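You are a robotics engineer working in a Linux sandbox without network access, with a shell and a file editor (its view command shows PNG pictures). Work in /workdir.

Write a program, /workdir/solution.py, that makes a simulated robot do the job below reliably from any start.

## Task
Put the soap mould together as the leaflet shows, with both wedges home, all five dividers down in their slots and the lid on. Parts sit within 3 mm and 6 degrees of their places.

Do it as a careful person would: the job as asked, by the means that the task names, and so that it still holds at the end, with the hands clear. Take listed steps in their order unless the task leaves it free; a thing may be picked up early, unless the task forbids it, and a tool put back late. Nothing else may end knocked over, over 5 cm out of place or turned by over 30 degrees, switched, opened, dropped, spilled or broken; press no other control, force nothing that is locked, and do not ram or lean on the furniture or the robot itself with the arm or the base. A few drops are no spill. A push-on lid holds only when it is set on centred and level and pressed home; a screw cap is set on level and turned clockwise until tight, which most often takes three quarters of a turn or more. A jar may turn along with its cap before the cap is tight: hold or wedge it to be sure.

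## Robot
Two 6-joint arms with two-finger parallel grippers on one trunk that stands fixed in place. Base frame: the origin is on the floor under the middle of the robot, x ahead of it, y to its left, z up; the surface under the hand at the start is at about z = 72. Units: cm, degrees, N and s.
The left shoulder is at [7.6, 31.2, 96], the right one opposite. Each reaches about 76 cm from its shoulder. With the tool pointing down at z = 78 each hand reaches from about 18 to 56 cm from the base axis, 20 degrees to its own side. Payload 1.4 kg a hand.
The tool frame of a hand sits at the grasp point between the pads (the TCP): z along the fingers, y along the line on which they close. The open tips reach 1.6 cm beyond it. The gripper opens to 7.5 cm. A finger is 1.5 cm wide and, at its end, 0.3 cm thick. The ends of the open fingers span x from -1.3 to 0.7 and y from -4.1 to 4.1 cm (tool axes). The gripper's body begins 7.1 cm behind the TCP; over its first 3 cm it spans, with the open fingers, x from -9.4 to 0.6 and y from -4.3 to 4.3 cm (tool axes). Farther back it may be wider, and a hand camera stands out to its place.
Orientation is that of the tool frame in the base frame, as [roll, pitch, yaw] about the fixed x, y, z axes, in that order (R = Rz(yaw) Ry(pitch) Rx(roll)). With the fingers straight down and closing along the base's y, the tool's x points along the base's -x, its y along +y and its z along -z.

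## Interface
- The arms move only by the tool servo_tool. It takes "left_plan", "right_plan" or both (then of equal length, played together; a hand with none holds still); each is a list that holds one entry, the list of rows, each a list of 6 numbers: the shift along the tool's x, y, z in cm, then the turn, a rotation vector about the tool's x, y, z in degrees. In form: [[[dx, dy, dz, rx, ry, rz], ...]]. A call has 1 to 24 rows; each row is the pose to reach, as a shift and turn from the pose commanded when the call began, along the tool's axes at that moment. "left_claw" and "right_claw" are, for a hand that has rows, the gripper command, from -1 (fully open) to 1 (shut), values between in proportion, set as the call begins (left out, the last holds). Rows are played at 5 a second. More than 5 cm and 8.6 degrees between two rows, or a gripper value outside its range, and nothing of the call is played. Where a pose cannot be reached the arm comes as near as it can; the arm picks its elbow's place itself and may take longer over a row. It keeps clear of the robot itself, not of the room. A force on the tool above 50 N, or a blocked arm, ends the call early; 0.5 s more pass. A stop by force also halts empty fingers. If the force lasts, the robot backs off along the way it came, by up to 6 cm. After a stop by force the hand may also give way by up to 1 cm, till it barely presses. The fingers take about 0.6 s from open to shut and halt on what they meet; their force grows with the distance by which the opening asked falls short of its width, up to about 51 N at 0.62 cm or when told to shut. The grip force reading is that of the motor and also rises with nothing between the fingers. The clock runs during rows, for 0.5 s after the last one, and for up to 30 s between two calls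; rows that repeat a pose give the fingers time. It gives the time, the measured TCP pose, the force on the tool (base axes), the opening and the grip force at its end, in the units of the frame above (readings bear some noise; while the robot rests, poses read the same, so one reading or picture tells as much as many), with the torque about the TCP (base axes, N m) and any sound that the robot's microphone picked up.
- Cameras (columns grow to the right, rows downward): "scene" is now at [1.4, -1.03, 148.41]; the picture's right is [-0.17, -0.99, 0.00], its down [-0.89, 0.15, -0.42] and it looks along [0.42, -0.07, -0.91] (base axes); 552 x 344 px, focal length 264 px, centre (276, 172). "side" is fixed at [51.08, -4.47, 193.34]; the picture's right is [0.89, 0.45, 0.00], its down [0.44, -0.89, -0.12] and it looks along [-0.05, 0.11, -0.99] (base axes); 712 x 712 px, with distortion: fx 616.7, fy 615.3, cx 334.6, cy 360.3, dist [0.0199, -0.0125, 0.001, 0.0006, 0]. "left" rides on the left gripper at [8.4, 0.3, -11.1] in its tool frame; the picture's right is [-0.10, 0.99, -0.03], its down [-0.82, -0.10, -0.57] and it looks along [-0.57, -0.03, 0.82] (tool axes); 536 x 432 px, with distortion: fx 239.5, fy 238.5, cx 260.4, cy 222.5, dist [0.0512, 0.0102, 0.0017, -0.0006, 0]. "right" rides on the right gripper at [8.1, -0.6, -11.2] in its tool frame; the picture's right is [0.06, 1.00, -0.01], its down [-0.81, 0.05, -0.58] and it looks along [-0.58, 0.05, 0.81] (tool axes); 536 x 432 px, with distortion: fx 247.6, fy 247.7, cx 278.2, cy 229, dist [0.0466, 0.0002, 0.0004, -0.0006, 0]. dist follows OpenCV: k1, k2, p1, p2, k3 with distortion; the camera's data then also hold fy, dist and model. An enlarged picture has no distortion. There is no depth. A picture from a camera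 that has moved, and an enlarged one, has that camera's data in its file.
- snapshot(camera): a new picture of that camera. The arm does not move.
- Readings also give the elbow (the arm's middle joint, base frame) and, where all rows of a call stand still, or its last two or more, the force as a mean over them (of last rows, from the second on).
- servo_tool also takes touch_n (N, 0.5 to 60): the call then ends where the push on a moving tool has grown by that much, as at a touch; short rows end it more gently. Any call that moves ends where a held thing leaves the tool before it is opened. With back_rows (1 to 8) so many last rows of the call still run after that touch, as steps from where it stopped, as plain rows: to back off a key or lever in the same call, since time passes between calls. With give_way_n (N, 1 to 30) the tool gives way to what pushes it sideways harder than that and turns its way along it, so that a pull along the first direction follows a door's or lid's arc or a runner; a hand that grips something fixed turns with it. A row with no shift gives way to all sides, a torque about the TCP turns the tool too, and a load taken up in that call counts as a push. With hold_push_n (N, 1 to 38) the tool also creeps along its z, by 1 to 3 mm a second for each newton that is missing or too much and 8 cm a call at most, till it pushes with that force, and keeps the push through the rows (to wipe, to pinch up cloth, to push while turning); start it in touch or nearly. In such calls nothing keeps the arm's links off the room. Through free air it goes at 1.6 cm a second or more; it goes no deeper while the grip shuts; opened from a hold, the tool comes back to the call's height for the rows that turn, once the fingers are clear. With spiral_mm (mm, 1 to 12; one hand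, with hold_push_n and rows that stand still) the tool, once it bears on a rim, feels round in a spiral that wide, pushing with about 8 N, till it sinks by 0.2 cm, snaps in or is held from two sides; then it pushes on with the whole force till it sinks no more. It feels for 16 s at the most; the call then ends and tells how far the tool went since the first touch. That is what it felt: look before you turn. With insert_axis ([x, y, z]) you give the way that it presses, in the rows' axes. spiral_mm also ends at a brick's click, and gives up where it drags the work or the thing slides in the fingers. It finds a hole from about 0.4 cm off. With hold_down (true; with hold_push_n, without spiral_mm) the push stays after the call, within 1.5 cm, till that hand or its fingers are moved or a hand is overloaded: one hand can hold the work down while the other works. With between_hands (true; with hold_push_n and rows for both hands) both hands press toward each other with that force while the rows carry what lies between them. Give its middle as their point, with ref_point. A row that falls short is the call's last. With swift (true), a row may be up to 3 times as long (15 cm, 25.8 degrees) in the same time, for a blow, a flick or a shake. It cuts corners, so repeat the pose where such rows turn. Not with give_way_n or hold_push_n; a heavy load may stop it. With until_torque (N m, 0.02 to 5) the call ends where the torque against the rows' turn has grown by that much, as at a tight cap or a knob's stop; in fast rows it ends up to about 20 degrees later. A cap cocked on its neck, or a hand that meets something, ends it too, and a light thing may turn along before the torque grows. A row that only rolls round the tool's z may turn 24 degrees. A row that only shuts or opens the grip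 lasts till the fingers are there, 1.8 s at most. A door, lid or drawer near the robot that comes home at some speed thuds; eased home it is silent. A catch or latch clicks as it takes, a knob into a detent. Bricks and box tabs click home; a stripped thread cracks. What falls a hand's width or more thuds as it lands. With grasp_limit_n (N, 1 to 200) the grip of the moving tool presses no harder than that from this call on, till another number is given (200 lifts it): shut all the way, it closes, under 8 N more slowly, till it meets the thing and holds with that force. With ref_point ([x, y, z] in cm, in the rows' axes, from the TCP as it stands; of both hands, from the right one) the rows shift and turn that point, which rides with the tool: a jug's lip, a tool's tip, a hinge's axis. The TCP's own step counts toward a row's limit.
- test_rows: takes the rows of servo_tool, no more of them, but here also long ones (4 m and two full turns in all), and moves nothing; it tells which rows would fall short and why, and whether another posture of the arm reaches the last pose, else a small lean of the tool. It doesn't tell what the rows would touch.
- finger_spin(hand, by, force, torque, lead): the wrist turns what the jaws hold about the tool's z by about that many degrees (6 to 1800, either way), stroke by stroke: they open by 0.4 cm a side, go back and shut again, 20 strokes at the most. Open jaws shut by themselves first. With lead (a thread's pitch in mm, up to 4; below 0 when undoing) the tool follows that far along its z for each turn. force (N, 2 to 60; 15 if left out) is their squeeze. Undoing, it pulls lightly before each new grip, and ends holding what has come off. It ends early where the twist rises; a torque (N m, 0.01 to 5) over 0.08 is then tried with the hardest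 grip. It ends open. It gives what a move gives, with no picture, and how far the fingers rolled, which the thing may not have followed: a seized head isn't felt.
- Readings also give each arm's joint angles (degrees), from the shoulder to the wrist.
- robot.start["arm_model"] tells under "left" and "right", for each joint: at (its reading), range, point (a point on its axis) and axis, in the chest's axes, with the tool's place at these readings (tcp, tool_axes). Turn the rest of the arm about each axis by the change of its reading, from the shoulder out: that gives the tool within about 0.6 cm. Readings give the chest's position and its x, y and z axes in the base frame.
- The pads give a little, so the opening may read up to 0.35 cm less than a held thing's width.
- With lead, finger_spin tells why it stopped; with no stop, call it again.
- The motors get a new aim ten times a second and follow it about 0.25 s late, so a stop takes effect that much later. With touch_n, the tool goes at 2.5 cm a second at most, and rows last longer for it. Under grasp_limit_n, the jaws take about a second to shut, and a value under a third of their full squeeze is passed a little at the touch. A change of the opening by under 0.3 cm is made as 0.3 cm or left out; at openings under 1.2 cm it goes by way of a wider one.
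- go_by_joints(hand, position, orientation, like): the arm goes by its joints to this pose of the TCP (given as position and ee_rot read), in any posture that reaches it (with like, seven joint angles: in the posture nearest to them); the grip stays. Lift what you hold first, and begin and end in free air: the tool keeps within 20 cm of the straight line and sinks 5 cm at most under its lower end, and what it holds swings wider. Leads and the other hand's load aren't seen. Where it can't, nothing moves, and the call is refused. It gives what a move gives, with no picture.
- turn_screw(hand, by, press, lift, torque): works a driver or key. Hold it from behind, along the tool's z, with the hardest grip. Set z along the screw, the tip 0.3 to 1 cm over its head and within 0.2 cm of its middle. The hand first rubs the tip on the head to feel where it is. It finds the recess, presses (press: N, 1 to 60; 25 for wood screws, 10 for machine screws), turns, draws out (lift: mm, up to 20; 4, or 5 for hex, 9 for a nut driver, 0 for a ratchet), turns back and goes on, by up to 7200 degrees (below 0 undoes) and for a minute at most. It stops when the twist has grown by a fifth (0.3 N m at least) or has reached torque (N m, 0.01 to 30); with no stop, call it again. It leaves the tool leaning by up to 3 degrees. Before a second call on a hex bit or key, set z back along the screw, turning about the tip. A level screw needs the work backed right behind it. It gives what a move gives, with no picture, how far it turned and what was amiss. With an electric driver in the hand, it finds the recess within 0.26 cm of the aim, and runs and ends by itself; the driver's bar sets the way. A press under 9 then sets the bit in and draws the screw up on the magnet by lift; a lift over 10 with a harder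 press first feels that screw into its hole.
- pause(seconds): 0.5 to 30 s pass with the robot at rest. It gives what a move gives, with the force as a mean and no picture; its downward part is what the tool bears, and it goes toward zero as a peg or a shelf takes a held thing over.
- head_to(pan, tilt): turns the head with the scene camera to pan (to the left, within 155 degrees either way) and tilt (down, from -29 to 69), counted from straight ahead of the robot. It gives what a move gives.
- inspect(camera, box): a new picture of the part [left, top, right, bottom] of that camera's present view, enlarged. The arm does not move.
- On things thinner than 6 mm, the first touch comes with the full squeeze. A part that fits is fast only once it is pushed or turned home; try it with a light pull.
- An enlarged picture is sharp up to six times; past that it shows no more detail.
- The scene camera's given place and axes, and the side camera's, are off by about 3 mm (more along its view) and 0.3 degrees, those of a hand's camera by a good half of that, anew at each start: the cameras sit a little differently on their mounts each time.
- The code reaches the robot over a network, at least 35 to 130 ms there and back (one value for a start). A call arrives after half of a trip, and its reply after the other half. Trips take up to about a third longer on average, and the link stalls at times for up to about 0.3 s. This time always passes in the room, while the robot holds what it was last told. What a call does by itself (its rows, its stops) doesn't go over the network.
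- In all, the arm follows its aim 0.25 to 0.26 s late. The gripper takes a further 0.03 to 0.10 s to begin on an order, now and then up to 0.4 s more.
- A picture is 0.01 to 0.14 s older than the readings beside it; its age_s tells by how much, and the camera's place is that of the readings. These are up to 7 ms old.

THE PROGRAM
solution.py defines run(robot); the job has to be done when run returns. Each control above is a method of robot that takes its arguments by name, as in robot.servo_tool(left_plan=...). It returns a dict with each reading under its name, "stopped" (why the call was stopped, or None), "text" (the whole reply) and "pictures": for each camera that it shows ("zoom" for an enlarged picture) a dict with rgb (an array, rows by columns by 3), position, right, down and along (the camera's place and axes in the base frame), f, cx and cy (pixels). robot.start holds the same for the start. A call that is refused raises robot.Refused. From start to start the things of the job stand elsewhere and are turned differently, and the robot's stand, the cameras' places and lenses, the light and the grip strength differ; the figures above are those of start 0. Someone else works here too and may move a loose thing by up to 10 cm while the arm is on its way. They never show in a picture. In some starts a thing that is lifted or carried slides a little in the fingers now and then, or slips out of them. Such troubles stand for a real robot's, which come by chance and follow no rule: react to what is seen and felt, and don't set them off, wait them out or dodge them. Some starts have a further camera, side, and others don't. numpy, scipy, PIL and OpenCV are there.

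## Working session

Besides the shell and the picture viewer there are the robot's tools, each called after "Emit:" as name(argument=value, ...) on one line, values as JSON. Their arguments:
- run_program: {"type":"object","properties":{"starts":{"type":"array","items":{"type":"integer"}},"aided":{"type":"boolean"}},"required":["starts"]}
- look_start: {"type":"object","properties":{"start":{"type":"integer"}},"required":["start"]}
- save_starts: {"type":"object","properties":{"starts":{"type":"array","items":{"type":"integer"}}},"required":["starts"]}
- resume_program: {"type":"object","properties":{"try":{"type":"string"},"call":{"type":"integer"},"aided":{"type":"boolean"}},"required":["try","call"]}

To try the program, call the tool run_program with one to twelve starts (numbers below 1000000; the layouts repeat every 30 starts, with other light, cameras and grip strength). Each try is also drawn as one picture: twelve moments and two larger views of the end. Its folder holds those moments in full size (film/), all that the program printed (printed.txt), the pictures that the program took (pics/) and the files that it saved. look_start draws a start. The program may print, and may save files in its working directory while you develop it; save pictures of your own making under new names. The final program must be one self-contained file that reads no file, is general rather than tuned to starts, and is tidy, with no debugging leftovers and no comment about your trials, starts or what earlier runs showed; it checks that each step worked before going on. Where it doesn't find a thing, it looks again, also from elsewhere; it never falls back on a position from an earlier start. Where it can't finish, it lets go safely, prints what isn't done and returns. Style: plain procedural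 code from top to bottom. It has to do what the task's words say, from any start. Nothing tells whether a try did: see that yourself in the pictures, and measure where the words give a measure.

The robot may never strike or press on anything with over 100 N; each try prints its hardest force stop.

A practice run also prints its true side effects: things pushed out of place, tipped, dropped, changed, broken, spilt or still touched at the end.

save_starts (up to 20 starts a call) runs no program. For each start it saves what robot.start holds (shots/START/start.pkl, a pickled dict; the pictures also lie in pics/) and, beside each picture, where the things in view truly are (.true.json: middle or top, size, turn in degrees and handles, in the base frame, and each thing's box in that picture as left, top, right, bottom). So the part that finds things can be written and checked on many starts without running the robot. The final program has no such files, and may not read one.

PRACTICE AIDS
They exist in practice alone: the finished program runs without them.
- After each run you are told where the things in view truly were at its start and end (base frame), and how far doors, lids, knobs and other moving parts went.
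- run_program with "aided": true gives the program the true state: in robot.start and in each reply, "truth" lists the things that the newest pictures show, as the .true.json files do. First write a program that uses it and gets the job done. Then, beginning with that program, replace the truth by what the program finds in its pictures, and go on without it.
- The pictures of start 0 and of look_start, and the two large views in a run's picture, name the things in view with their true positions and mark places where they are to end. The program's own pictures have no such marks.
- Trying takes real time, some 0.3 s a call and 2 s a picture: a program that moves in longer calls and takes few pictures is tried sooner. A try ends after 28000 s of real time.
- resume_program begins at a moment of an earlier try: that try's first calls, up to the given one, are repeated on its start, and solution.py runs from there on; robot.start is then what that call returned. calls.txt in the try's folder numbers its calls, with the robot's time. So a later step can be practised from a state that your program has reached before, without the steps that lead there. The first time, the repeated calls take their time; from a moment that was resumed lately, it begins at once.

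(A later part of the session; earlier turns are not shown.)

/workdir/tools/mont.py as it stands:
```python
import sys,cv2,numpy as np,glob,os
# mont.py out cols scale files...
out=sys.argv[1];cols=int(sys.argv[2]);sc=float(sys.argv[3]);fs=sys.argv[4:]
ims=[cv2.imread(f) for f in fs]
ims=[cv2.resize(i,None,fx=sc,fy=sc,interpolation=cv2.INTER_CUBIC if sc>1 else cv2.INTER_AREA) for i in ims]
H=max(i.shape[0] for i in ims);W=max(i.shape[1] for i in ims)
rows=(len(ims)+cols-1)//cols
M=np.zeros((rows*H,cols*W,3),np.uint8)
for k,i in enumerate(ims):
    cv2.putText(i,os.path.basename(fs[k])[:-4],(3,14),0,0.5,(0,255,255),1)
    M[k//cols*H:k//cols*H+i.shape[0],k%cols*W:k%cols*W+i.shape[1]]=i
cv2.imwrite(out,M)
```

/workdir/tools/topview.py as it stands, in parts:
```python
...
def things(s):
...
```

View /workdir/tmp/a.png

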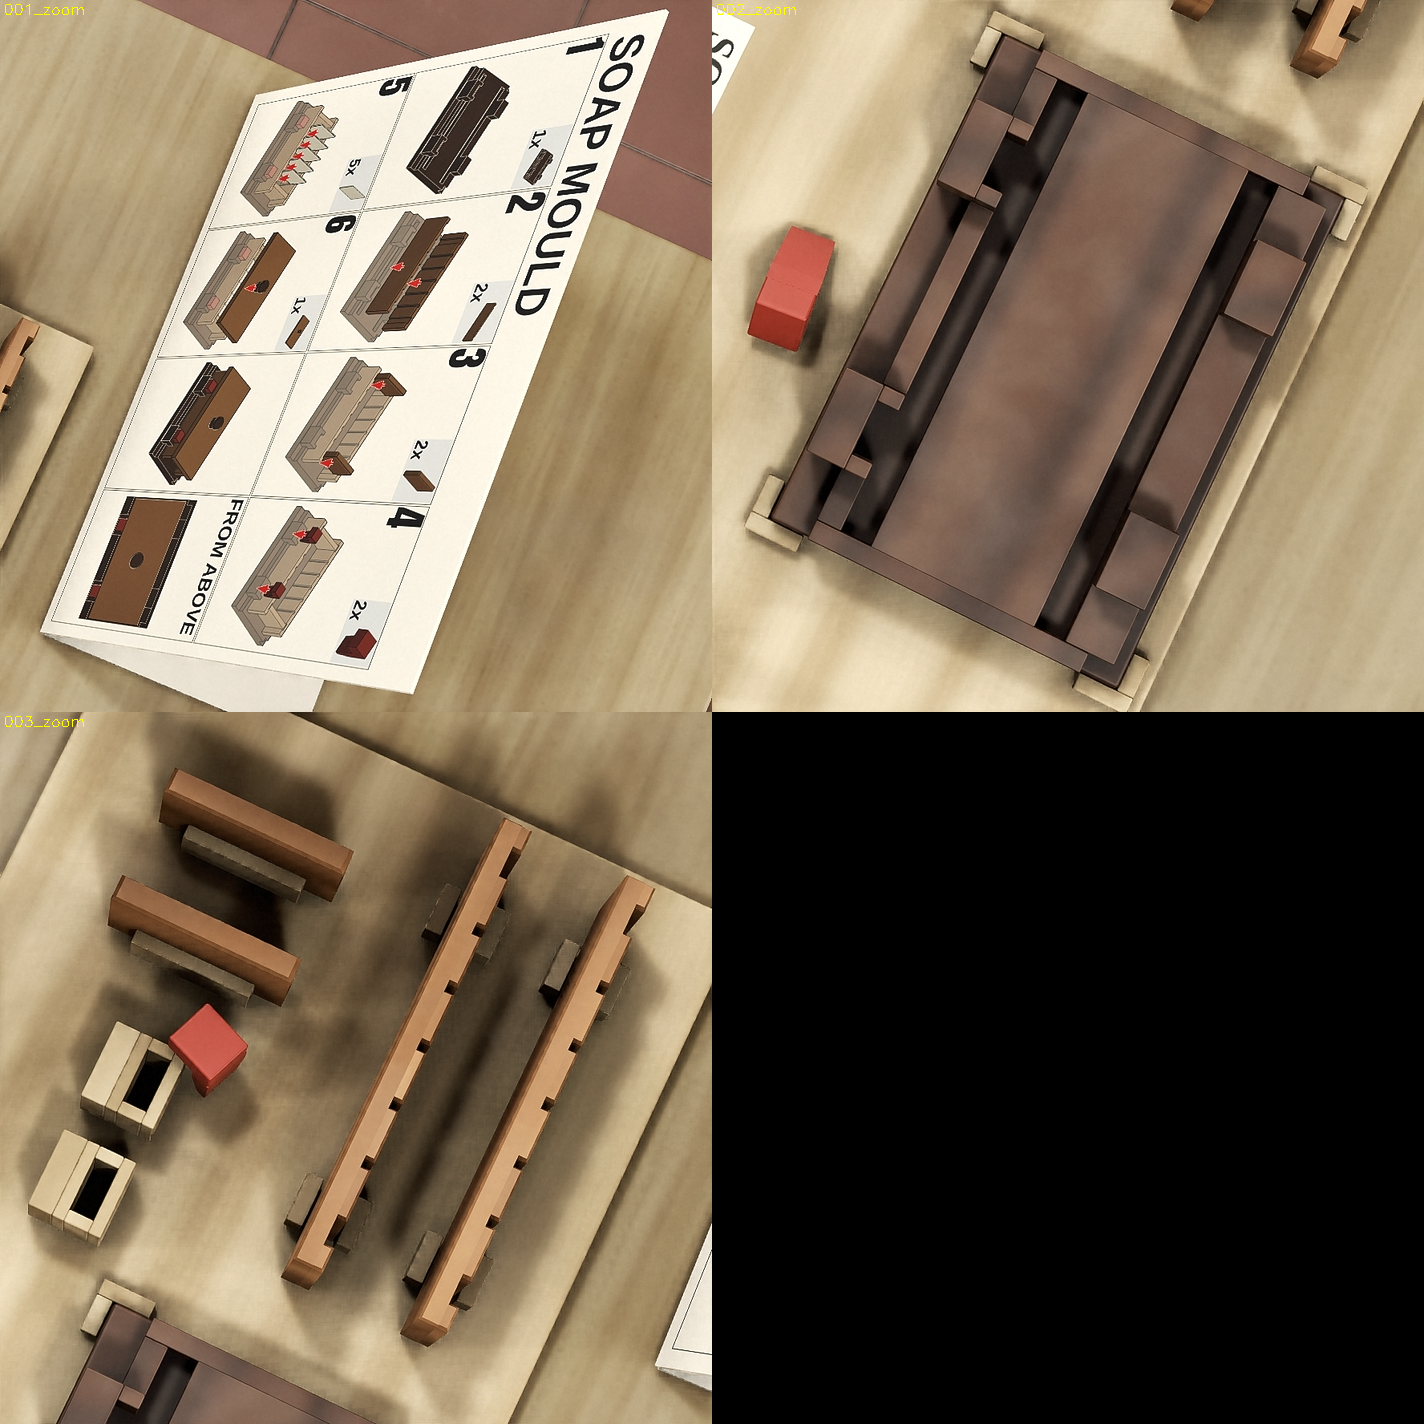

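View /workdir/tmp/b.png

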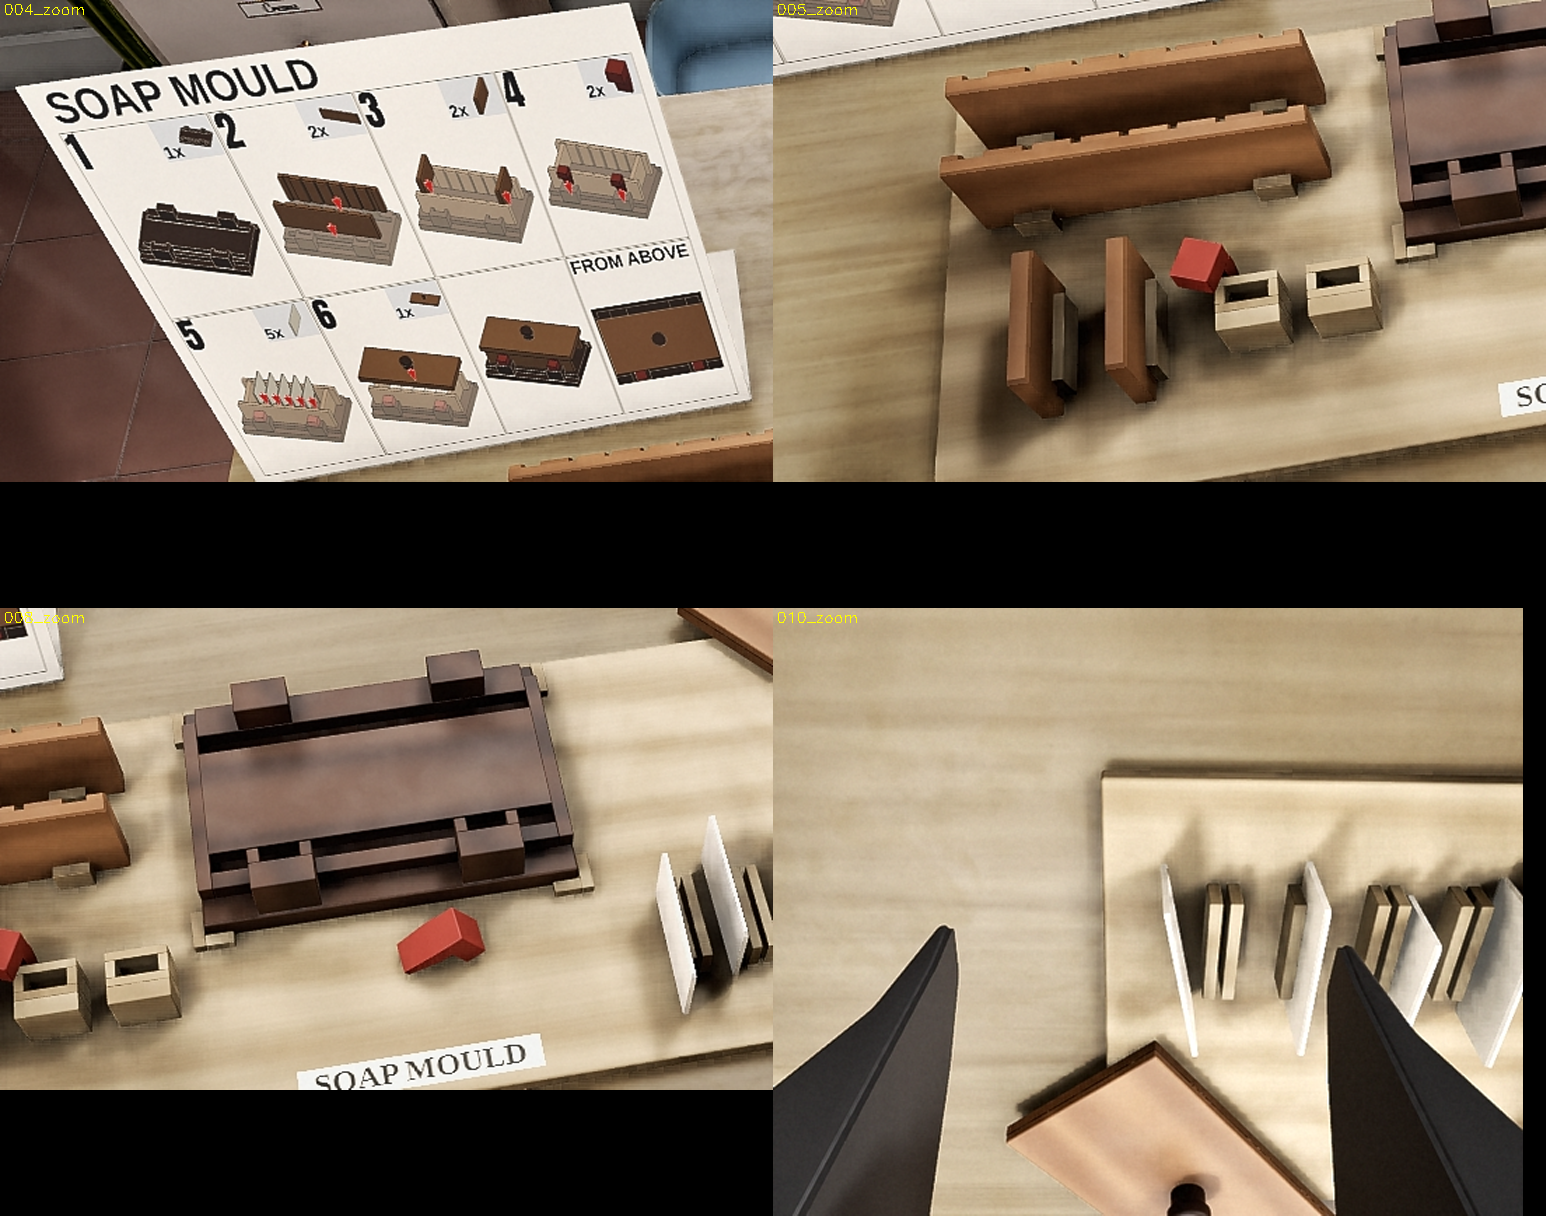

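```bash
cd /workdir; mkdir -p src; python3 - <<'E'
import pickle,numpy as np,sys
sys.path.insert(0,'tools')
from topview import things
np.set_printoptions(precision=3,suppress=True,linewidth=200)
for s in (0,1,2,7):
  d=pickle.load(open(f'shots/{s}/start.pkl','rb'))
  for h in('left','right'):
    m=d['arm_model'][h];P=np.array(m['point']);A=np.array(m['axis']);R=np.array(m['tool_axes']);t=np.array(m['tcp'])
    # wrist centre
    s_=np.linalg.lstsq(np.c_[A[5],-A[6]],P[6]-P[5],rcond=None)[0];W=P[5]+s_[0]*A[5];W2=P[6]+s_[1]*A[6]
    from scipy.spatial.transform import Rotation as Ro
    Rt=Ro.from_euler('xyz',d[h+'_ee_rot'],degrees=True).as_matrix()
    p=d['pictures'][h]
    print(s,h,P[0],'up',np.linalg.norm(P[3]-P[1]).round(2),'fore',np.linalg.norm(P[4]-P[3]).round(2),'w',np.linalg.norm(W-P[4]).round(2),'gap',np.linalg.norm(W-W2).round(2),'lat',((W-P[0])@A[1]).round(2),'W in tool',Rt.T@(W2-t),np.abs(R.T-Rt).max().round(4),np.abs(R-Rt).max().round(4),'cam',Rt.T@(p['position']-d[h+'_position']),Rt.T@p['along'],m['range'])
for s in range(40):
    T=things(s);b=[t for t in T if t['name']=='mould base']
    if not b: continue
    b=b[0];a=np.radians(b['yaw']);u=np.array([np.cos(a),np.sin(a),0]);v=np.array([-np.sin(a),np.cos(a),0]);c=np.array(b['centre'])
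    f=lambda p:(round(float((np.array(p)-c)@u)),round(float((np.array(p)-c)@v)))
    d=pickle.load(open(f'shots/{s}/start.pkl','rb'))
    cams=[]
    for h in('left','right'):
        Rt=Ro.from_euler('xyz',d[h+'_ee_rot'],degrees=True).as_matrix();p=d['pictures'][h];cams.append((Rt.T@(p['position']-d[h+'_position'])).round(1))
    print(s,'z',b['foot_top_z'][0],'L',f([6,30,0]),'R',f([6,-30,0]),[(t['name'][:9],f(t['centre']),t['size'][2]) for t in T if t['name'] not in ('divider','wedge','end board','slotted side','mould base','mould board')],*cams)
E
```

```text
0 left [ 6.   30.   -4.09] up 26.4 fore 25.23 w 7.4 gap 0.0 lat -0.01 W in tool [ -4.39    0.011 -16.631] 0.0008 0.004 cam [  8.291   0.228 -11.042] [-0.566 -0.034  0.823] [[-148.0, 173.0], [-88.0, 118.0], [0.0, 0.0], [2.0, 175.0], [-88.0, 88.0], [2.0, 178.0], [-118.0, 118.0]]
0 right [  6.   -30.    -4.09] up 26.4 fore 25.22 w 7.4 gap 0.0 lat 0.0 W in tool [ -4.404   0.009 -16.634] 0.0008 0.007 cam [  8.242  -0.623 -11.196] [-0.582  0.044  0.812] [[-148.0, 173.0], [-88.0, 118.0], [0.0, 0.0], [2.0, 175.0], [-88.0, 88.0], [2.0, 178.0], [-118.0, 118.0]]
1 left [ 6.   30.   -4.09] up 26.4 fore 25.23 w 7.39 gap 0.0 lat 0.0 W in tool [ -4.401  -0.001 -16.635] 0.0005 0.0449 cam [  7.952   1.174 -10.834] [-0.65  -0.127  0.749] [[-148.0, 173.0], [-88.0, 118.0], [0.0, 0.0], [2.0, 175.0], [-88.0, 88.0], [2.0, 178.0], [-118.0, 118.0]]
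1 right [  6.   -30.    -4.09] up 26.4 fore 25.23 w 7.4 gap 0.01 lat -0.01 W in tool [ -4.405   0.017 -16.624] 0.0007 0.0067 cam [  8.378  -1.121 -11.105] [-0.639  0.036  0.768] [[-148.0, 173.0], [-88.0, 118.0], [0.0, 0.0], [2.0, 175.0], [-88.0, 88.0], [2.0, 178.0], [-118.0, 118.0]]
2 left [ 6.   30.   -4.09] up 26.4 fore 25.23 w 7.4 gap 0.0 lat -0.0 W in tool [ -4.388   0.016 -16.631] 0.0008 0.0237 cam [  7.953   0.97  -10.987] [-0.57  -0.021  0.822] [[-148.0, 173.0], [-88.0, 118.0], [0.0, 0.0], [2.0, 175.0], [-88.0, 88.0], [2.0, 178.0], [-118.0, 118.0]]
2 right [  6.   -30.    -4.09] up 26.4 fore 25.22 w 7.41 gap 0.0 lat -0.0 W in tool [ -4.395   0.01  -16.625] 0.0004 0.0174 cam [  7.951  -0.849 -10.623] [-0.651  0.101  0.752] [[-148.0, 173.0], [-88.0, 118.0], [0.0, 0.0], [2.0, 175.0], [-88.0, 88.0], [2.0, 178.0], [-118.0, 118.0]]
7 left [ 6.   30.   -4.09] up 26.4 fore 25.22 w 7.41 gap 0.0 lat 0.0 W in tool [ -4.398  -0.007 -16.632] 0.0004 0.0035 cam [  7.95    1.199 -10.992] [-0.625 -0.129  0.77 ] [[-148.0, 173.0], [-88.0, 118.0], [0.0, 0.0], [2.0, 175.0], [-88.0, 88.0], [2.0, 178.0], [-118.0, 118.0]]
7 right [  6.   -30.    -4.09] up 26.4 fore 25.22 w 7.4 gap 0.0 lat -0.0 W in tool [ -4.384   0.012 -16.628] 0.0008 0.0171 cam [  7.814  -1.264 -10.882] [-0.675  0.037  0.736] [[-148.0, 173.0], [-88.0, 118.0], [0.0, 0.0], [2.0, 175.0], [-88.0, 88.0], [2.0, 178.0], [-118.0, 118.0]]
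0 z 73.1 L (-32, -50) R (28, -51) [('mould lid', (34, 7), 3.9), ('roll-on d', (-48, -20), 10.7)] [  8.3   0.2 -11. ] [  8.2  -0.6 -11.2]
1 z 69.0 L (-39, -34) R (19, -48) [('mould lid', (24, 13), 4.1), ('mould lea', (-39, 23), 26.5)] [  8.    1.2 -10.8] [  8.4  -1.1 -11.1]
3 z 70.9 L (-23, -48) R (37, -49) [('mould lid', (28, 8), 3.9), ('cotton bu', (54, -8), 9.6)] [  7.4   1.2 -10.6] [  8.5  -1.2 -10.8]
4 z 68.5 L (-39, -57) R (20, -44) [('mould lid', (23, 6), 3.9), ('cotton bu', (-52, 1), 9.6)] [  7.9   0.5 -11.2] [  8.5  -0.3 -10.9]
5 z 69.9 L (-27, -46) R (32, -56) [('mould lid', (34, 4), 4.2)] [  8.1   0.6 -10.6] [  8.   -0.5 -11.1]
6 z 77.6 L (-34, -62) R (24, -48) [('mould lid', (31, 3), 4.1)] [  8.7   0.9 -11.1] [  8.   -0.8 -11.1]
7 z 70.7 L (-28, -41) R (31, -55) [('mould lid', (33, 8), 4.1), ('limescale', (-54, -6), 28.5), ('toothpast', (-51, -22), 15.0)] [  7.9   1.2 -11. ] [  7.8  -1.3 -10.9]
8 z 74.4 L (-35, -51) R (25, -48) [('mould lid', (24, 1), 4.2), ('toothpast', (-48, -24), 15.0)] [  7.8   1.2 -10.6] [  8.6  -0.8 -10.8]
9 z 70.2 L (-45, -48) R (14, -37) [('mould lid', (33, 4), 3.9)] [  8.6   0.5 -11.2] [  8.4  -1.3 -10.9]
10 z 73.1 L (-36, -35) R (23, -46) [('mould lid', (32, 1), 4.1), ('roll-on d', (-52, 4), 10.7), ('roll-on d', (14, 20), 10.7)] [  8.    0.9 -11. ] [  8.6  -0.6 -10.8]
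11 z 75.9 L (-39, -56) R (21, -52) [('mould lid', (33, 10), 3.9), ('condition', (-51, -5), 18.1)] [  8.2   0.1 -10.7] [  8.5  -0.3 -10.6]
12 z 73.7 L (-34, -48) R (26, -51) [('mould lid', (25, 1), 4.2), ('condition', (-55, -7), 18.1), ('mould lea', (-38, 23), 26.5)] [  8.3   0.2 -10.6] [  8.5  -1.1 -11. ]
13 z 76.0 L (-35, -55) R (25, -57) [('mould lid', (26, 10), 4.1)] [  7.7   0.7 -10.8] [  8.8  -0.5 -11.1]
14 z 71.4 L (-41, -58) R (18, -47) [('mould lid', (25, 10), 4.1)] [  7.8   1.2 -10.6] [  8.3  -1.2 -11.2]
15 z 69.7 L (-43, -57) R (17, -52) [('mould lid', (35, 8), 4.2), ('roll-on d', (-49, -1), 10.7)] [  8.3   0.4 -11. ] [  7.9  -0.4 -10.7]
16 z 71.7 L (-29, -44) R (31, -40) [('mould lid', (28, 6), 4.0)] [  8.3   0.8 -10.8] [  8.1  -1.3 -11.1]
18 z 69.1 L (-25, -60) R (34, -50) [('mould lid', (29, 5), 4.0)] [  7.5   1.1 -10.6] [  7.6  -1.2 -10.7]
19 z 70.2 L (-33, -50) R (27, -41) [('mould lid', (27, 1), 4.0), ('mould lea', (-39, 22), 26.5)] [  7.9   0.1 -10.6] [  8.4  -1.1 -11.1]
20 z 69.0 L (-41, -45) R (18, -52) [('mould lid', (35, 2), 4.1), ('mould lea', (-37, 22), 26.5)] [  8.5   0.6 -11.2] [  8.1  -0.8 -10.9]
21 z 72.1 L (-38, -46) R (22, -42) [('mould lid', (35, 8), 4.0)] [  8.3   1.  -11. ] [  8.2  -0.5 -10.8]
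22 z 71.4 L (-25, -42) R (33, -58) [('mould lid', (26, 11), 4.1)] [  7.6   1.2 -10.8] [  8.1  -1.4 -10.9]
23 z 75.1 L (-33, -56) R (27, -56) [('mould lid', (26, 1), 4.2)] [  7.5   0.  -10.6] [  7.6  -1.2 -10.8]
24 z 74.8 L (-35, -53) R (25, -45) [('mould lid', (29, 9), 4.0), ('toothpast', (-57, -25), 15.0)] [  7.6   0.7 -10.8] [  7.7  -0.8 -10.7]
25 z 70.4 L (-25, -49) R (35, -54) [('mould lid', (27, 9), 3.9), ('mould lea', (-39, 22), 26.5)] [  8.5   0.9 -10.9] [  8.6  -1.4 -10.9]
26 z 67.5 L (-26, -40) R (33, -53) [('mould lid', (31, 5), 4.1), ('cotton bu', (55, -6), 9.6)] [  8.2   1.1 -10.7] [  8.2  -1.2 -11.2]
27 z 76.0 L (-32, -58) R (28, -58) [('mould lid', (30, 6), 4.0), ('toothpast', (54, -13), 15.0), ('shampoo f', (54, 0), 11.4)] [  8.    0.3 -10.6] [  8.2  -0.7 -10.8]
28 z 69.4 L (-39, -36) R (19, -49) [('mould lid', (33, 8), 4.0), ('body wash', (-51, 2), 10.3), ('mould lea', (-39, 24), 26.5)] [  8.1   0.3 -11.2] [  8.2  -1.2 -10.7]
29 z 69.7 L (-29, -53) R (31, -48) [('mould lid', (31, 0), 4.1)] [  7.7   0.8 -11.1] [  7.7  -1.3 -10.7]
31 z 69.0 L (-39, -34) R (19, -48) [('mould lid', (24, 13), 4.1), ('mould lea', (-39, 23), 26.5)] [  7.9   1.  -10.8] [  8.4  -1.1 -10.9]
32 z 71.3 L (-28, -46) R (31, -61) [('mould lid', (20, 5), 4.1), ('toothpast', (53, -14), 15.0), ('roll-on d', (55, 0), 10.7)] [  8.3   0.9 -11. ] [  7.7  -0.4 -10.8]
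33 z 70.9 L (-23, -48) R (37, -49) [('mould lid', (28, 8), 3.9)] [  8.1   0.1 -10.7] [  8.1  -0.2 -10.8]
34 z 68.5 L (-39, -57) R (20, -44) [('mould lid', (23, 6), 3.9)] [  8.4   0.3 -10.8] [  8.3  -0.6 -10.7]
35 z 69.9 L (-27, -46) R (32, -56) [('mould lid', (34, 4), 4.2)] [  8.2   0.2 -10.9] [  8.   -1.2 -11. ]
36 z 77.6 L (-34, -62) R (24, -48) [('mould lid', (31, 3), 4.1)] [  8.1   0.8 -10.7] [  8.8  -1.4 -11.1]
37 z 70.7 L (-28, -41) R (31, -55) [('mould lid', (33, 8), 4.1), ('toothpast', (-51, -22), 15.0), ('limescale', (-54, -6), 28.5)] [  7.8   1.3 -11.1] [  8.2  -1.1 -10.8]
38 z 74.4 L (-35, -51) R (25, -48) [('mould lid', (24, 1), 4.2), ('toothpast', (-48, -24), 15.0)] [  7.8   0.9 -10.8] [  8.3  -1.  -11.1]
39 z 70.2 L (-45, -48) R (14, -37) [('mould lid', (33, 4), 3.9), ('mould lea', (-38, 22), 26.5), ('toothpast', (51, -12), 15.0)] [  8.    0.2 -10.8] [  7.9  -0.2 -10.7]
```

```bash
cd /workdir; cat > src/x_core.py <<'E'
import numpy as np, cv2, pickle
from scipy.spatial.transform import Rotation
np.set_printoptions(precision=2,suppress=True,linewidth=200)
LOG=[]
def rot(v): return Rotation.from_rotvec(v,degrees=True).as_matrix()
def rotvec(R): return Rotation.from_matrix(R).as_rotvec(degrees=True)
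def pose(R=np.eye(3),p=(0,0,0)):
    T=np.eye(4);T[:3,:3]=R;T[:3,3]=p;return T
inv=np.linalg.inv
DOWN=np.diag([-1.,1,-1])
S={}
def call(robot,name,**kw):
    r=getattr(robot,name)(**kw)
    if 'left_position' in r: S['r']=r
    LOG.append((name,kw,{k:(v if k!='pictures' else {c:{a:b for a,b in p.items() if a!='rgb'} for c,p in v.items()}) for k,v in r.items()}))
    return r
def read(h):
    r=S['r'];return pose(Rotation.from_euler('xyz',r[h+'_ee_rot'],degrees=True).as_matrix(),r[h+'_position'])
def ik(h,T):
    sg=1 if h=='left' else -1
    z=T[:3,2];W=T[:3,3]+T[:3,:3]@[-4.4,0,-16.63]-[6,30*sg,96]
    a=np.arctan2(W[1],W[0]);f=np.array([np.cos(a),np.sin(a),0]);l=np.array([-f[1],f[0],0])
    d=z-(z@l)*l;d/=np.linalg.norm(d)
    J=W-7.4*d;r=J@f-2;D=np.hypot(r,J[2])
    if D>51.3: return None
    el=np.arctan2(J[2],r);up=el+np.arccos((26.4**2+D*D-25.23**2)/(2*26.4*D));fo=el-np.arccos((25.23**2+D*D-26.4**2)/(2*25.23*D))
    q2=90-np.degrees(up);q3=180-np.degrees(up-fo)-13.76
    q4=np.degrees(fo-np.arctan2(d[2],d@f))-13.76
    q5=np.degrees(np.arcsin(z@l));ax=np.cross(d,l)
    q6=np.degrees(np.arctan2(np.cross(-ax,T[:3,0])@z,-ax@T[:3,0]))
    return np.array([np.degrees(a),q2,q3,q4,q5,q6])
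def ok(h,T):
    q=ik(h,T);return q is not None and abs(q[3])<85 and abs(q[4])<80 and abs(q[5])<114
def move(robot,h,T,claw=None,step=3.,hold=0,**kw):
    rel=inv(read(h))@T;w=rotvec(rel[:3,:3]);d=rel[:3,3]
    n=int(max(np.linalg.norm(d)/step,np.linalg.norm(w)/7)+1)
    m=min(n,22)
    rows=[list(np.r_[d,w]*i/n) for i in range(1,m+1)];rows+=rows[-1:]*hold
    k={h+'_plan':[[[float(x) for x in r] for r in rows]]}
    if claw is not None:k[h+'_claw']=claw
    r=call(robot,'servo_tool',**k,**kw)
    if r['stopped']: print('stopped',r['stopped']);return r
    if n>m: return move(robot,h,T,claw,step,hold,**kw)
    return r
def toolR(lean_v=0,lean_u=0,spin=0,yaw=0):
    return rot([0,0,yaw])@rot([-lean_u,-lean_v,0])@rot([0,0,spin])@DOWN
def mount(robot,h):
    p=robot.start['pictures'][h];r=robot.start
    T=pose(Rotation.from_euler('xyz',r[h+'_ee_rot'],degrees=True).as_matrix(),r[h+'_position'])
    return inv(T)@pose(np.c_[p['right'],p['down'],p['along']],p['position'])
def zoom(robot,cam,C,P,z):
    p=robot.start['pictures'][cam];H,W=p['rgb'].shape[:2]
    x=inv(C)@np.r_[P,1];u=x[0]/x[2]*p['f']+p['cx'];v=x[1]/x[2]*p['f']+p['cy']
    w,h=W/z/2,H/z/2;u=np.clip(u,w,W-w);v=np.clip(v,h,H-h)
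    return call(robot,'inspect',camera=cam,box=[float(u-w),float(v-h),float(u+w),float(v+h)])
def campose(p): return pose(np.c_[p['right'],p['down'],p['along']],p['position'])
E
cat > src/x_survey.py <<'E'
def run(robot):
    try: main(robot)
    finally: pickle.dump(LOG,open('log.pkl','wb'))
def main(robot):
    S['r']=robot.start
    LOG.append(('start',{},{k:(v if k!='pictures' else {c:{a:b for a,b in p.items() if a!='rgb'} for c,p in v.items()}) for k,v in robot.start.items()}))
    tr=robot.start['truth']
    base=[t for t in tr if t['name']=='mould base'][0];c=np.array(base['centre']);yaw=base['yaw']+90
    z0=base['foot_top_z'][0]
    Mt={h:mount(robot,h) for h in('left','right')}
    park={'left':pose(toolR(),[24,45,z0+24]),'right':pose(toolR(),[24,-45,z0+24])}
    for h in park: move(robot,h,park[h])
    for cam in('scene','side'):
        C=campose(robot.start['pictures'][cam])
        zoom(robot,cam,C,c,5 if cam=='scene' else 4.5)
        zoom(robot,cam,C,c-[5,0,0],1.7 if cam=='scene' else 1.5)
        for t in tr:
            if t['name'] in('wedge','mould lid'): zoom(robot,cam,C,t['centre'],6 if t['name']=='wedge' else 4.5)
        for nm in('slotted side','end board','divider'):
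            zoom(robot,cam,C,np.mean([t['centre'] for t in tr if t['name']==nm],0),5)
    rng=np.random.default_rng(1)
    def look(h,P,dist,lv,lu,sp,z=None):
        R=toolR(lv,lu,sp,yaw);aim=Mt[h][:3,3]+dist*Mt[h][:3,:3]@np.array([0,-0.3,0.95])
        T=pose(R,np.array(P)-R@aim)
        low=min((T@np.array(p+[1]))[2] for p in([0,4,2],[0,-4,2],[-10,5,-7],[-10,-5,-7],[12,3,-11],[12,-3,-11]))
        if not ok(h,T) or low<z0+10: return False
        move(robot,h,T,hold=1)
        call(robot,'snapshot',camera=h)
        if z: zoom(robot,h,read(h)@Mt[h],P,z)
        return True
    for h in('left','right'):
        sg=1 if h=='left' else -1
        for sp in np.linspace(-130,130,14):
            for i in range(200):
                if look(h,c+np.r_[rng.uniform(-4,4,2),0],rng.uniform(20,28),rng.uniform(-15,35),sg*rng.uniform(-20,45),sp-sg*25): break
        move(robot,h,pose(toolR(),[33,sg*18,z0+22]))
        for t in tr:
            if (t['name'] in('wedge','slotted side','end board') and h=='left'):
                for sp in ((-95,0,95) if t['name']!='end board' else (60,)):
                    for i in range(200):
                        if look(h,t['centre'],rng.uniform(20,24),rng.uniform(-15,30),rng.uniform(-30,30),sp+rng.uniform(-20,20),{'wedge':4,'end board':3}.get(t['name'],2)): break
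                    move(robot,h,pose(toolR(),[33,sg*18,z0+22]))
        move(robot,h,park[h])
    # hands seen by the scene camera and by one another
    C=campose(robot.start['pictures']['scene'])
    for sp in(0,90):
        T=pose(toolR(0,50,sp),[36,-3,z0+20]);print(ik('left',T));move(robot,'left',T,hold=1)
        print(S['r']['left_joint angles'])
        zoom(robot,'scene',C,(T@[0,0,-8,1])[:3],3)
        zoom(robot,'side',campose(robot.start['pictures']['side']),(T@[0,0,-8,1])[:3],3)
    for sp,cl in((90,-1),(90,1),(0,1)):
        T=pose(toolR(0,88,sp),[30,-8,z0+22]);print(ik('left',T));move(robot,'left',T,claw=cl,hold=2)
        print(S['r']['left_joint angles'],ik('left',read('left')))
        zoom(robot,'side',campose(robot.start['pictures']['side']),(T@[0,0,-8,1])[:3],3)
        zoom(robot,'side',campose(robot.start['pictures']['side']),(T@[-2,0,-3,1])[:3],6)
        zoom(robot,'scene',C,(T@[0,0,-8,1])[:3],3)
        call(robot,'snapshot',camera='left')
    print(S['r']['right_joint angles'],ik('right',read('right')))
E
cat src/x_core.py src/x_survey.py > solution.py; python3 -c "
from solution import *
print(ik('left',pose(DOWN,[24.74, 48.23, 100.12])),ik('right',pose(DOWN,[31.43, -10.93, 95.55])))
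for sp in (0,90): print(ik('left',pose(toolR(0,88,sp),[30,-8,95])),ik('left',pose(toolR(0,50,sp),[36,-3,93])))
print(toolR(30,0,0)[:,2],toolR(0,30,0)[:,2])"
```

```text
[38.23  4.99 85.43 80.45  0.   38.23] [32.59 18.14 90.95 72.81  0.   32.59]
[-36.97  32.61  47.08 -72.21 -52.98 -87.35] [-30.5   24.47  77.33  21.7  -41.3  -42.5 ]
[ -41.49   40.18   39.28  -87.88  -48.47 -177.74] [ -30.16   18.09   59.45   10.45  -41.48 -132.11]
[ 0.5   0.   -0.87] [ 0.   -0.5  -0.87]
```

```bash
cd /workdir; sed -i 's/q3=180-np.degrees(up-fo)-13.76/q3=193.76-np.degrees(up-fo)/; s/D>51.3/D>50.6/' src/x_core.py; python3 - <<'E'
import re
s=open('src/x_survey.py').read()
s=s.replace("for sp in(0,90):","for sp in(0,-90):").replace("((90,-1),(90,1),(0,1))","((-90,-1),(-90,1),(0,1))").replace("T=pose(toolR(0,88,sp),[30,-8,z0+22])","T=pose(toolR(0,88,sp,25),[42,-12,z0+24])")
open('src/x_survey.py','w').write(s)
E
cat src/x_core.py src/x_survey.py > solution.py; python3 -c "
from solution import *
print(ik('left',pose(DOWN,[24.74, 48.23, 100.12])),ik('right',pose(DOWN,[31.43, -10.93, 95.55])))
for sp in (0,-90): print(ik('left',pose(toolR(0,88,sp,25),[42,-12,97])),ik('left',pose(toolR(0,50,sp),[36,-3,93])))"
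```

```text
[ 38.23   4.99 112.95  80.45   0.    38.23] [ 32.59  18.14 118.47  72.81   0.    32.59]
[-37.26  36.69  90.55 -61.4  -27.72 -88.95] [-30.5   24.47 104.85  21.7  -41.3  -42.5 ]
[-42.99  26.88  87.38 -54.86 -21.99   0.81] [-37.58  16.85 101.59  21.21 -37.38  39.87]
```

Emit:
run_program(starts=[0,1,10], aided=true)

```text
start 0: the program ran to its end; ended at 171 s after 150 calls; force stops 0; side effects: none; picture: runs/004_start0/film.png
truly, at the start (base frame, cm): slotted side middle [60.6, 25.6, 76.2], turned 91.0 degrees; slotted side middle [54.8, 25.5, 76.2], turned 91.0 degrees; end board middle [44.6, 31.7, 75.7], turned 91.0 degrees; end board middle [44.7, 26.4, 75.7], turned 91.0 degrees; divider middle [42.5, -17.3, 75.7], turned 89.0 degrees; divider middle [44.7, -20.8, 75.7], turned 91.0 degrees; divider middle [45.8, -25.5, 75.7], turned 87.0 degrees; divider middle [44.0, -30.6, 75.7], turned 91.0 degrees; divider middle [44.3, -36.9, 75.7], turned 102.0 degrees; wedge middle [45.0, -3.5, 73.8], turned 6.0 degrees; wedge middle [47.0, 22.0, 75.4], turned -111.0 degrees; mould lid middle [64.1, -35.1, 75.1], turned -141.0 degrees; roll-on deodorant middle [35.5, 46.4, 77.4], turned 59.0 degrees; mould board middle [50.9, -1.0, 74.1], turned -89.0 degrees; mould base middle [56.6, -1.0, 75.4], turned -89.0 degrees
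truly, at the end (base frame, cm): slotted side middle [60.6, 25.6, 76.2], turned 91.0 degrees; slotted side middle [54.8, 25.5, 76.2], turned 91.0 degrees; end board middle [44.6, 31.7, 75.7], turned 91.0 degrees; end board middle [44.7, 26.4, 75.7], turned 91.0 degrees; divider middle [42.5, -17.3, 75.7], turned 89.0 degrees; divider middle [44.7, -20.8, 75.7], turned 91.0 degrees; divider middle [45.8, -25.5, 75.7], turned 87.0 degrees; divider middle [44.0, -30.6, 75.7], turned 91.0 degrees; divider middle [44.3, -36.9, 75.7], turned 102.0 degrees; wedge middle [45.0, -3.5, 73.8], turned 6.0 degrees; wedge middle [47.0, 22.0, 75.4], turned -111.0 degrees; mould lid middle [64.1, -35.1, 75.1], turned -141.0 degrees; mould board middle [50.9, -1.0, 74.1], turned -89.0 degrees; mould base middle [56.6, -1.0, 75.4], turned -89.0 degrees
[-30.5   24.38 104.98  21.91 -41.3  -42.5 ]
[30.3, 23.9, 0.0, 102.3, 22.5, 48.3, 42.3]
[-37.58  16.78 101.74  21.43 -37.38  39.87]
[37.6, 17.4, 0.0, 105.7, 21.2, 52.3, -39.3]
[-42.99  26.73  87.44 -54.65 -21.99   0.81]
[43.0, 25.9, 0.0, 120.3, -54.5, 67.9, -1.2] [-43.02  25.94  87.16 -54.56 -22.06   1.18]
[-42.99  26.73  87.44 -54.65 -21.99   0.81]
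[43.1, 26.8, 0.0, 120.0, -54.5, 68.2, -1.0] [-43.03  26.76  87.5  -54.53 -21.85   0.98]
[-37.26  36.52  90.57 -61.21 -27.72 -88.95]
[37.5, 36.6, 0.0, 116.7, -61.3, 62.6, 89.1] [-37.48  36.59  90.84 -61.35 -27.41 -89.12]
[-33.9, -1.2, 0.0, 107.9, 72.9, 90.5, -33.7] [-33.94  -1.22  99.61  72.9   -0.44 -33.64]

start 1: the program ran to its end; ended at 159 s after 142 calls; force stops 0; side effects: none; picture: runs/004_start1/film.png
truly, at the start (base frame, cm): slotted side middle [46.5, 26.3, 72.2], turned 103.0 degrees; slotted side middle [40.9, 25.0, 72.2], turned 103.0 degrees; end board middle [29.6, 28.8, 71.6], turned 103.0 degrees; end board middle [30.8, 23.6, 71.6], turned 103.0 degrees; divider middle [39.3, -18.9, 71.6], turned 107.0 degrees; divider middle [40.6, -24.4, 71.6], turned 103.0 degrees; divider middle [41.1, -30.3, 71.6], turned 97.0 degrees; divider middle [42.4, -32.3, 71.6], turned 103.0 degrees; divider middle [43.4, -36.2, 71.6], turned 103.0 degrees; wedge middle [38.6, 16.2, 70.2], turned 168.0 degrees; wedge middle [34.3, 5.5, 70.2], turned 142.0 degrees; mould lid middle [66.8, -20.9, 70.7], turned -95.0 degrees; mould leaflet middle [62.5, 42.3, 81.1], turned -75.0 degrees; mould base middle [48.4, -0.5, 71.3], turned -77.0 degrees; mould board middle [42.7, -1.9, 70.0], turned -77.0 degrees
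truly, at the end (base frame, cm): slotted side middle [46.5, 26.3, 72.2], turned 103.0 degrees; slotted side middle [40.9, 25.0, 72.2], turned 103.0 degrees; end board middle [29.6, 28.8, 71.6], turned 103.0 degrees; end board middle [30.8, 23.6, 71.6], turned 103.0 degrees; divider middle [39.3, -18.9, 71.6], turned 107.0 degrees; divider middle [40.6, -24.4, 71.6], turned 103.0 degrees; divider middle [41.1, -30.3, 71.6], turned 97.0 degrees; divider middle [42.4, -32.3, 71.6], turned 103.0 degrees; divider middle [43.4, -36.2, 71.6], turned 103.0 degrees; wedge middle [38.6, 16.2, 70.2], turned 168.0 degrees; wedge middle [34.3, 5.5, 70.2], turned 142.0 degrees; mould lid middle [66.8, -20.9, 70.7], turned -95.0 degrees; mould base middle [48.4, -0.5, 71.3], turned -77.0 degrees; mould board middle [42.7, -1.9, 70.0], turned -77.0 degrees
[-30.5   28.47 100.72  13.56 -41.3  -42.5 ]
[30.8, 27.6, 0.0, 106.9, 13.9, 48.9, 43.3]
[-37.58  20.3   96.4   12.56 -37.38  39.87]
[37.2, 20.9, 0.0, 111.3, 12.2, 51.9, -39.6]
[-42.99  33.57  85.85 -63.09 -21.99   0.81]
[42.8, 33.2, 0.0, 121.8, -63.2, 67.4, -1.0] [-42.83  33.23  85.73 -63.21 -22.46   1.03]
[-42.99  33.57  85.85 -63.09 -21.99   0.81]
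[43.0, 33.5, 0.0, 121.4, -63.1, 67.9, -0.9] [-42.97  33.51  86.08 -63.13 -22.12   0.9 ]
[-37.26  43.86  90.59 -68.52 -27.72 -88.95]
[37.6, 43.7, 0.0, 117.1, -68.3, 62.7, 88.9] [-37.59  43.7   90.4  -68.23 -27.28 -88.81]
[-33.9, -0.2, 0.0, 116.4, 63.4, 90.6, -33.4] [-33.84  -0.22  91.11  63.37  -0.67 -33.44]

start 10: the program ran to its end; ended at 152 s after 142 calls; force stops 0; side effects: none; picture: runs/004_start10/film.png
truly, at the start (base frame, cm): slotted side middle [46.7, 27.4, 76.3], turned 100.0 degrees; slotted side middle [41.1, 26.4, 76.3], turned 100.0 degrees; end board middle [30.2, 30.8, 75.7], turned 100.0 degrees; end board middle [31.1, 25.6, 75.7], turned 100.0 degrees; divider middle [36.4, -15.5, 75.7], turned 99.0 degrees; divider middle [37.9, -21.9, 75.7], turned 100.0 degrees; divider middle [37.5, -24.8, 75.7], turned 99.0 degrees; divider middle [37.4, -28.3, 75.7], turned 97.0 degrees; divider middle [39.9, -33.7, 75.7], turned 100.0 degrees; wedge middle [38.3, 15.2, 74.2], turned -147.0 degrees; wedge middle [37.0, 22.2, 74.2], turned -64.0 degrees; mould lid middle [53.2, -30.3, 75.1], turned 91.0 degrees; mould board middle [41.3, 0.0, 74.1], turned -80.0 degrees; mould base middle [46.9, 1.0, 75.4], turned -80.0 degrees; roll-on deodorant middle [41.9, 53.1, 77.3], turned -131.0 degrees; roll-on deodorant middle [69.3, -9.3, 77.3], turned 73.0 degrees
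truly, at the end (base frame, cm): slotted side middle [46.7, 27.4, 76.3], turned 100.0 degrees; slotted side middle [41.1, 26.4, 76.3], turned 100.0 degrees; end board middle [30.2, 30.8, 75.7], turned 100.0 degrees; end board middle [31.1, 25.6, 75.7], turned 100.0 degrees; divider middle [36.4, -15.5, 75.7], turned 99.0 degrees; divider middle [37.9, -21.9, 75.7], turned 100.0 degrees; divider middle [37.5, -24.8, 75.7], turned 99.0 degrees; divider middle [37.4, -28.3, 75.7], turned 97.0 degrees; divider middle [39.9, -33.7, 75.7], turned 100.0 degrees; wedge middle [38.3, 15.2, 74.2], turned -147.0 degrees; wedge middle [37.0, 22.2, 74.2], turned -64.0 degrees; mould lid middle [53.2, -30.3, 75.1], turned 91.0 degrees; mould base middle [46.9, 1.0, 75.4], turned -80.0 degrees; mould board middle [41.3, 0.0, 74.1], turned -80.0 degrees; roll-on deodorant middle [69.3, -9.3, 77.3], turned 73.0 degrees
[-30.5   24.38 104.98  21.91 -41.3  -42.5 ]
[30.6, 23.5, 0.0, 102.3, 22.8, 48.5, 42.3]
[-37.58  16.78 101.74  21.43 -37.38  39.87]
[37.7, 17.4, 0.0, 105.9, 21.0, 52.4, -39.5]
[-42.99  26.73  87.44 -54.65 -21.99   0.81]
[43.2, 25.7, 0.0, 120.3, -54.1, 68.0, -1.4] [-43.15  25.64  87.18 -54.1  -22.02   1.46]
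[-42.99  26.73  87.44 -54.65 -21.99   0.81]
[43.1, 27.0, 0.0, 120.1, -55.0, 68.1, -0.6] [-43.1   26.99  87.44 -55.03 -21.89   0.56]
[-37.26  36.52  90.57 -61.21 -27.72 -88.95]
[37.3, 36.6, 0.0, 116.9, -61.5, 62.4, 89.2] [-37.31  36.55  90.63 -61.52 -27.58 -89.21]
[-34.5, -1.1, 0.0, 107.9, 73.2, 90.4, -34.0] [-34.53  -1.14  99.62  73.18  -0.44 -34.03]
```

```bash
cd /workdir; ls runs runs/004_start0; ls runs/004_start0/pics/*.png | xargs -n1 basename | tr '\n' ' '
```

```text
runs:
003_start0
004_start0
004_start1
004_start10

runs/004_start0:
calls.txt
film
film.png
log.pkl
pics
printed.txt
solution.py
000_left.png 000_right.png 000_scene.png 000_side.png 003_zoom.png 004_zoom.png 005_zoom.png 006_zoom.png 007_zoom.png 008_zoom.png 010_zoom.png 011_zoom.png 012_zoom.png 013_zoom.png 014_zoom.png 015_zoom.png 016_zoom.png 017_zoom.png 018_zoom.png 019_zoom.png 023_left.png 025_left.png 027_left.png 030_left.png 032_left.png 034_left.png 037_left.png 039_left.png 041_left.png 044_left.png 046_left.png 048_left.png 051_left.png 055_left.png 056_zoom.png 060_left.png 061_zoom.png 065_left.png 066_zoom.png 070_left.png 071_zoom.png 075_left.png 076_zoom.png 080_left.png 081_zoom.png 085_left.png 086_zoom.png 090_left.png 091_zoom.png 095_left.png 096_zoom.png 100_left.png 101_zoom.png 106_left.png 107_zoom.png 111_left.png 112_zoom.png 115_left.png 116_zoom.png 122_right.png 124_right.png 126_right.png 128_right.png 131_right.png 133_right.png 135_right.png 137_right.png 140_right.png 142_right.png 144_right.png 146_right.png 149_right.png 155_zoom.png 156_zoom.png 158_zoom.png 159_zoom.png 162_zoom.png 163_zoom.png 164_zoom.png 165_left.png 167_zoom.png 168_zoom.png 169_zoom.png 170_left.png 172_zoom.png 173_zoom.png 174_zoom.png 175_left.png 
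```

```bash
cd /workdir; sed -i 's/q3=193.76-np.degrees(up-fo)/q3=13.76+np.degrees(up-fo)/; s/D>50.6/D>51.2/' src/x_core.py; P=runs/004_start0/pics; python3 tools/mont.py tmp/a.png 3 1 $P/{056,061,066,086,091,101,107,112,116}_zoom.png;  python3 tools/mont.py tmp/b.png 3 0.75 $P/{162,163,168,172,173}_zoom.png $P/170_left.png
```

```text
(no output)
```

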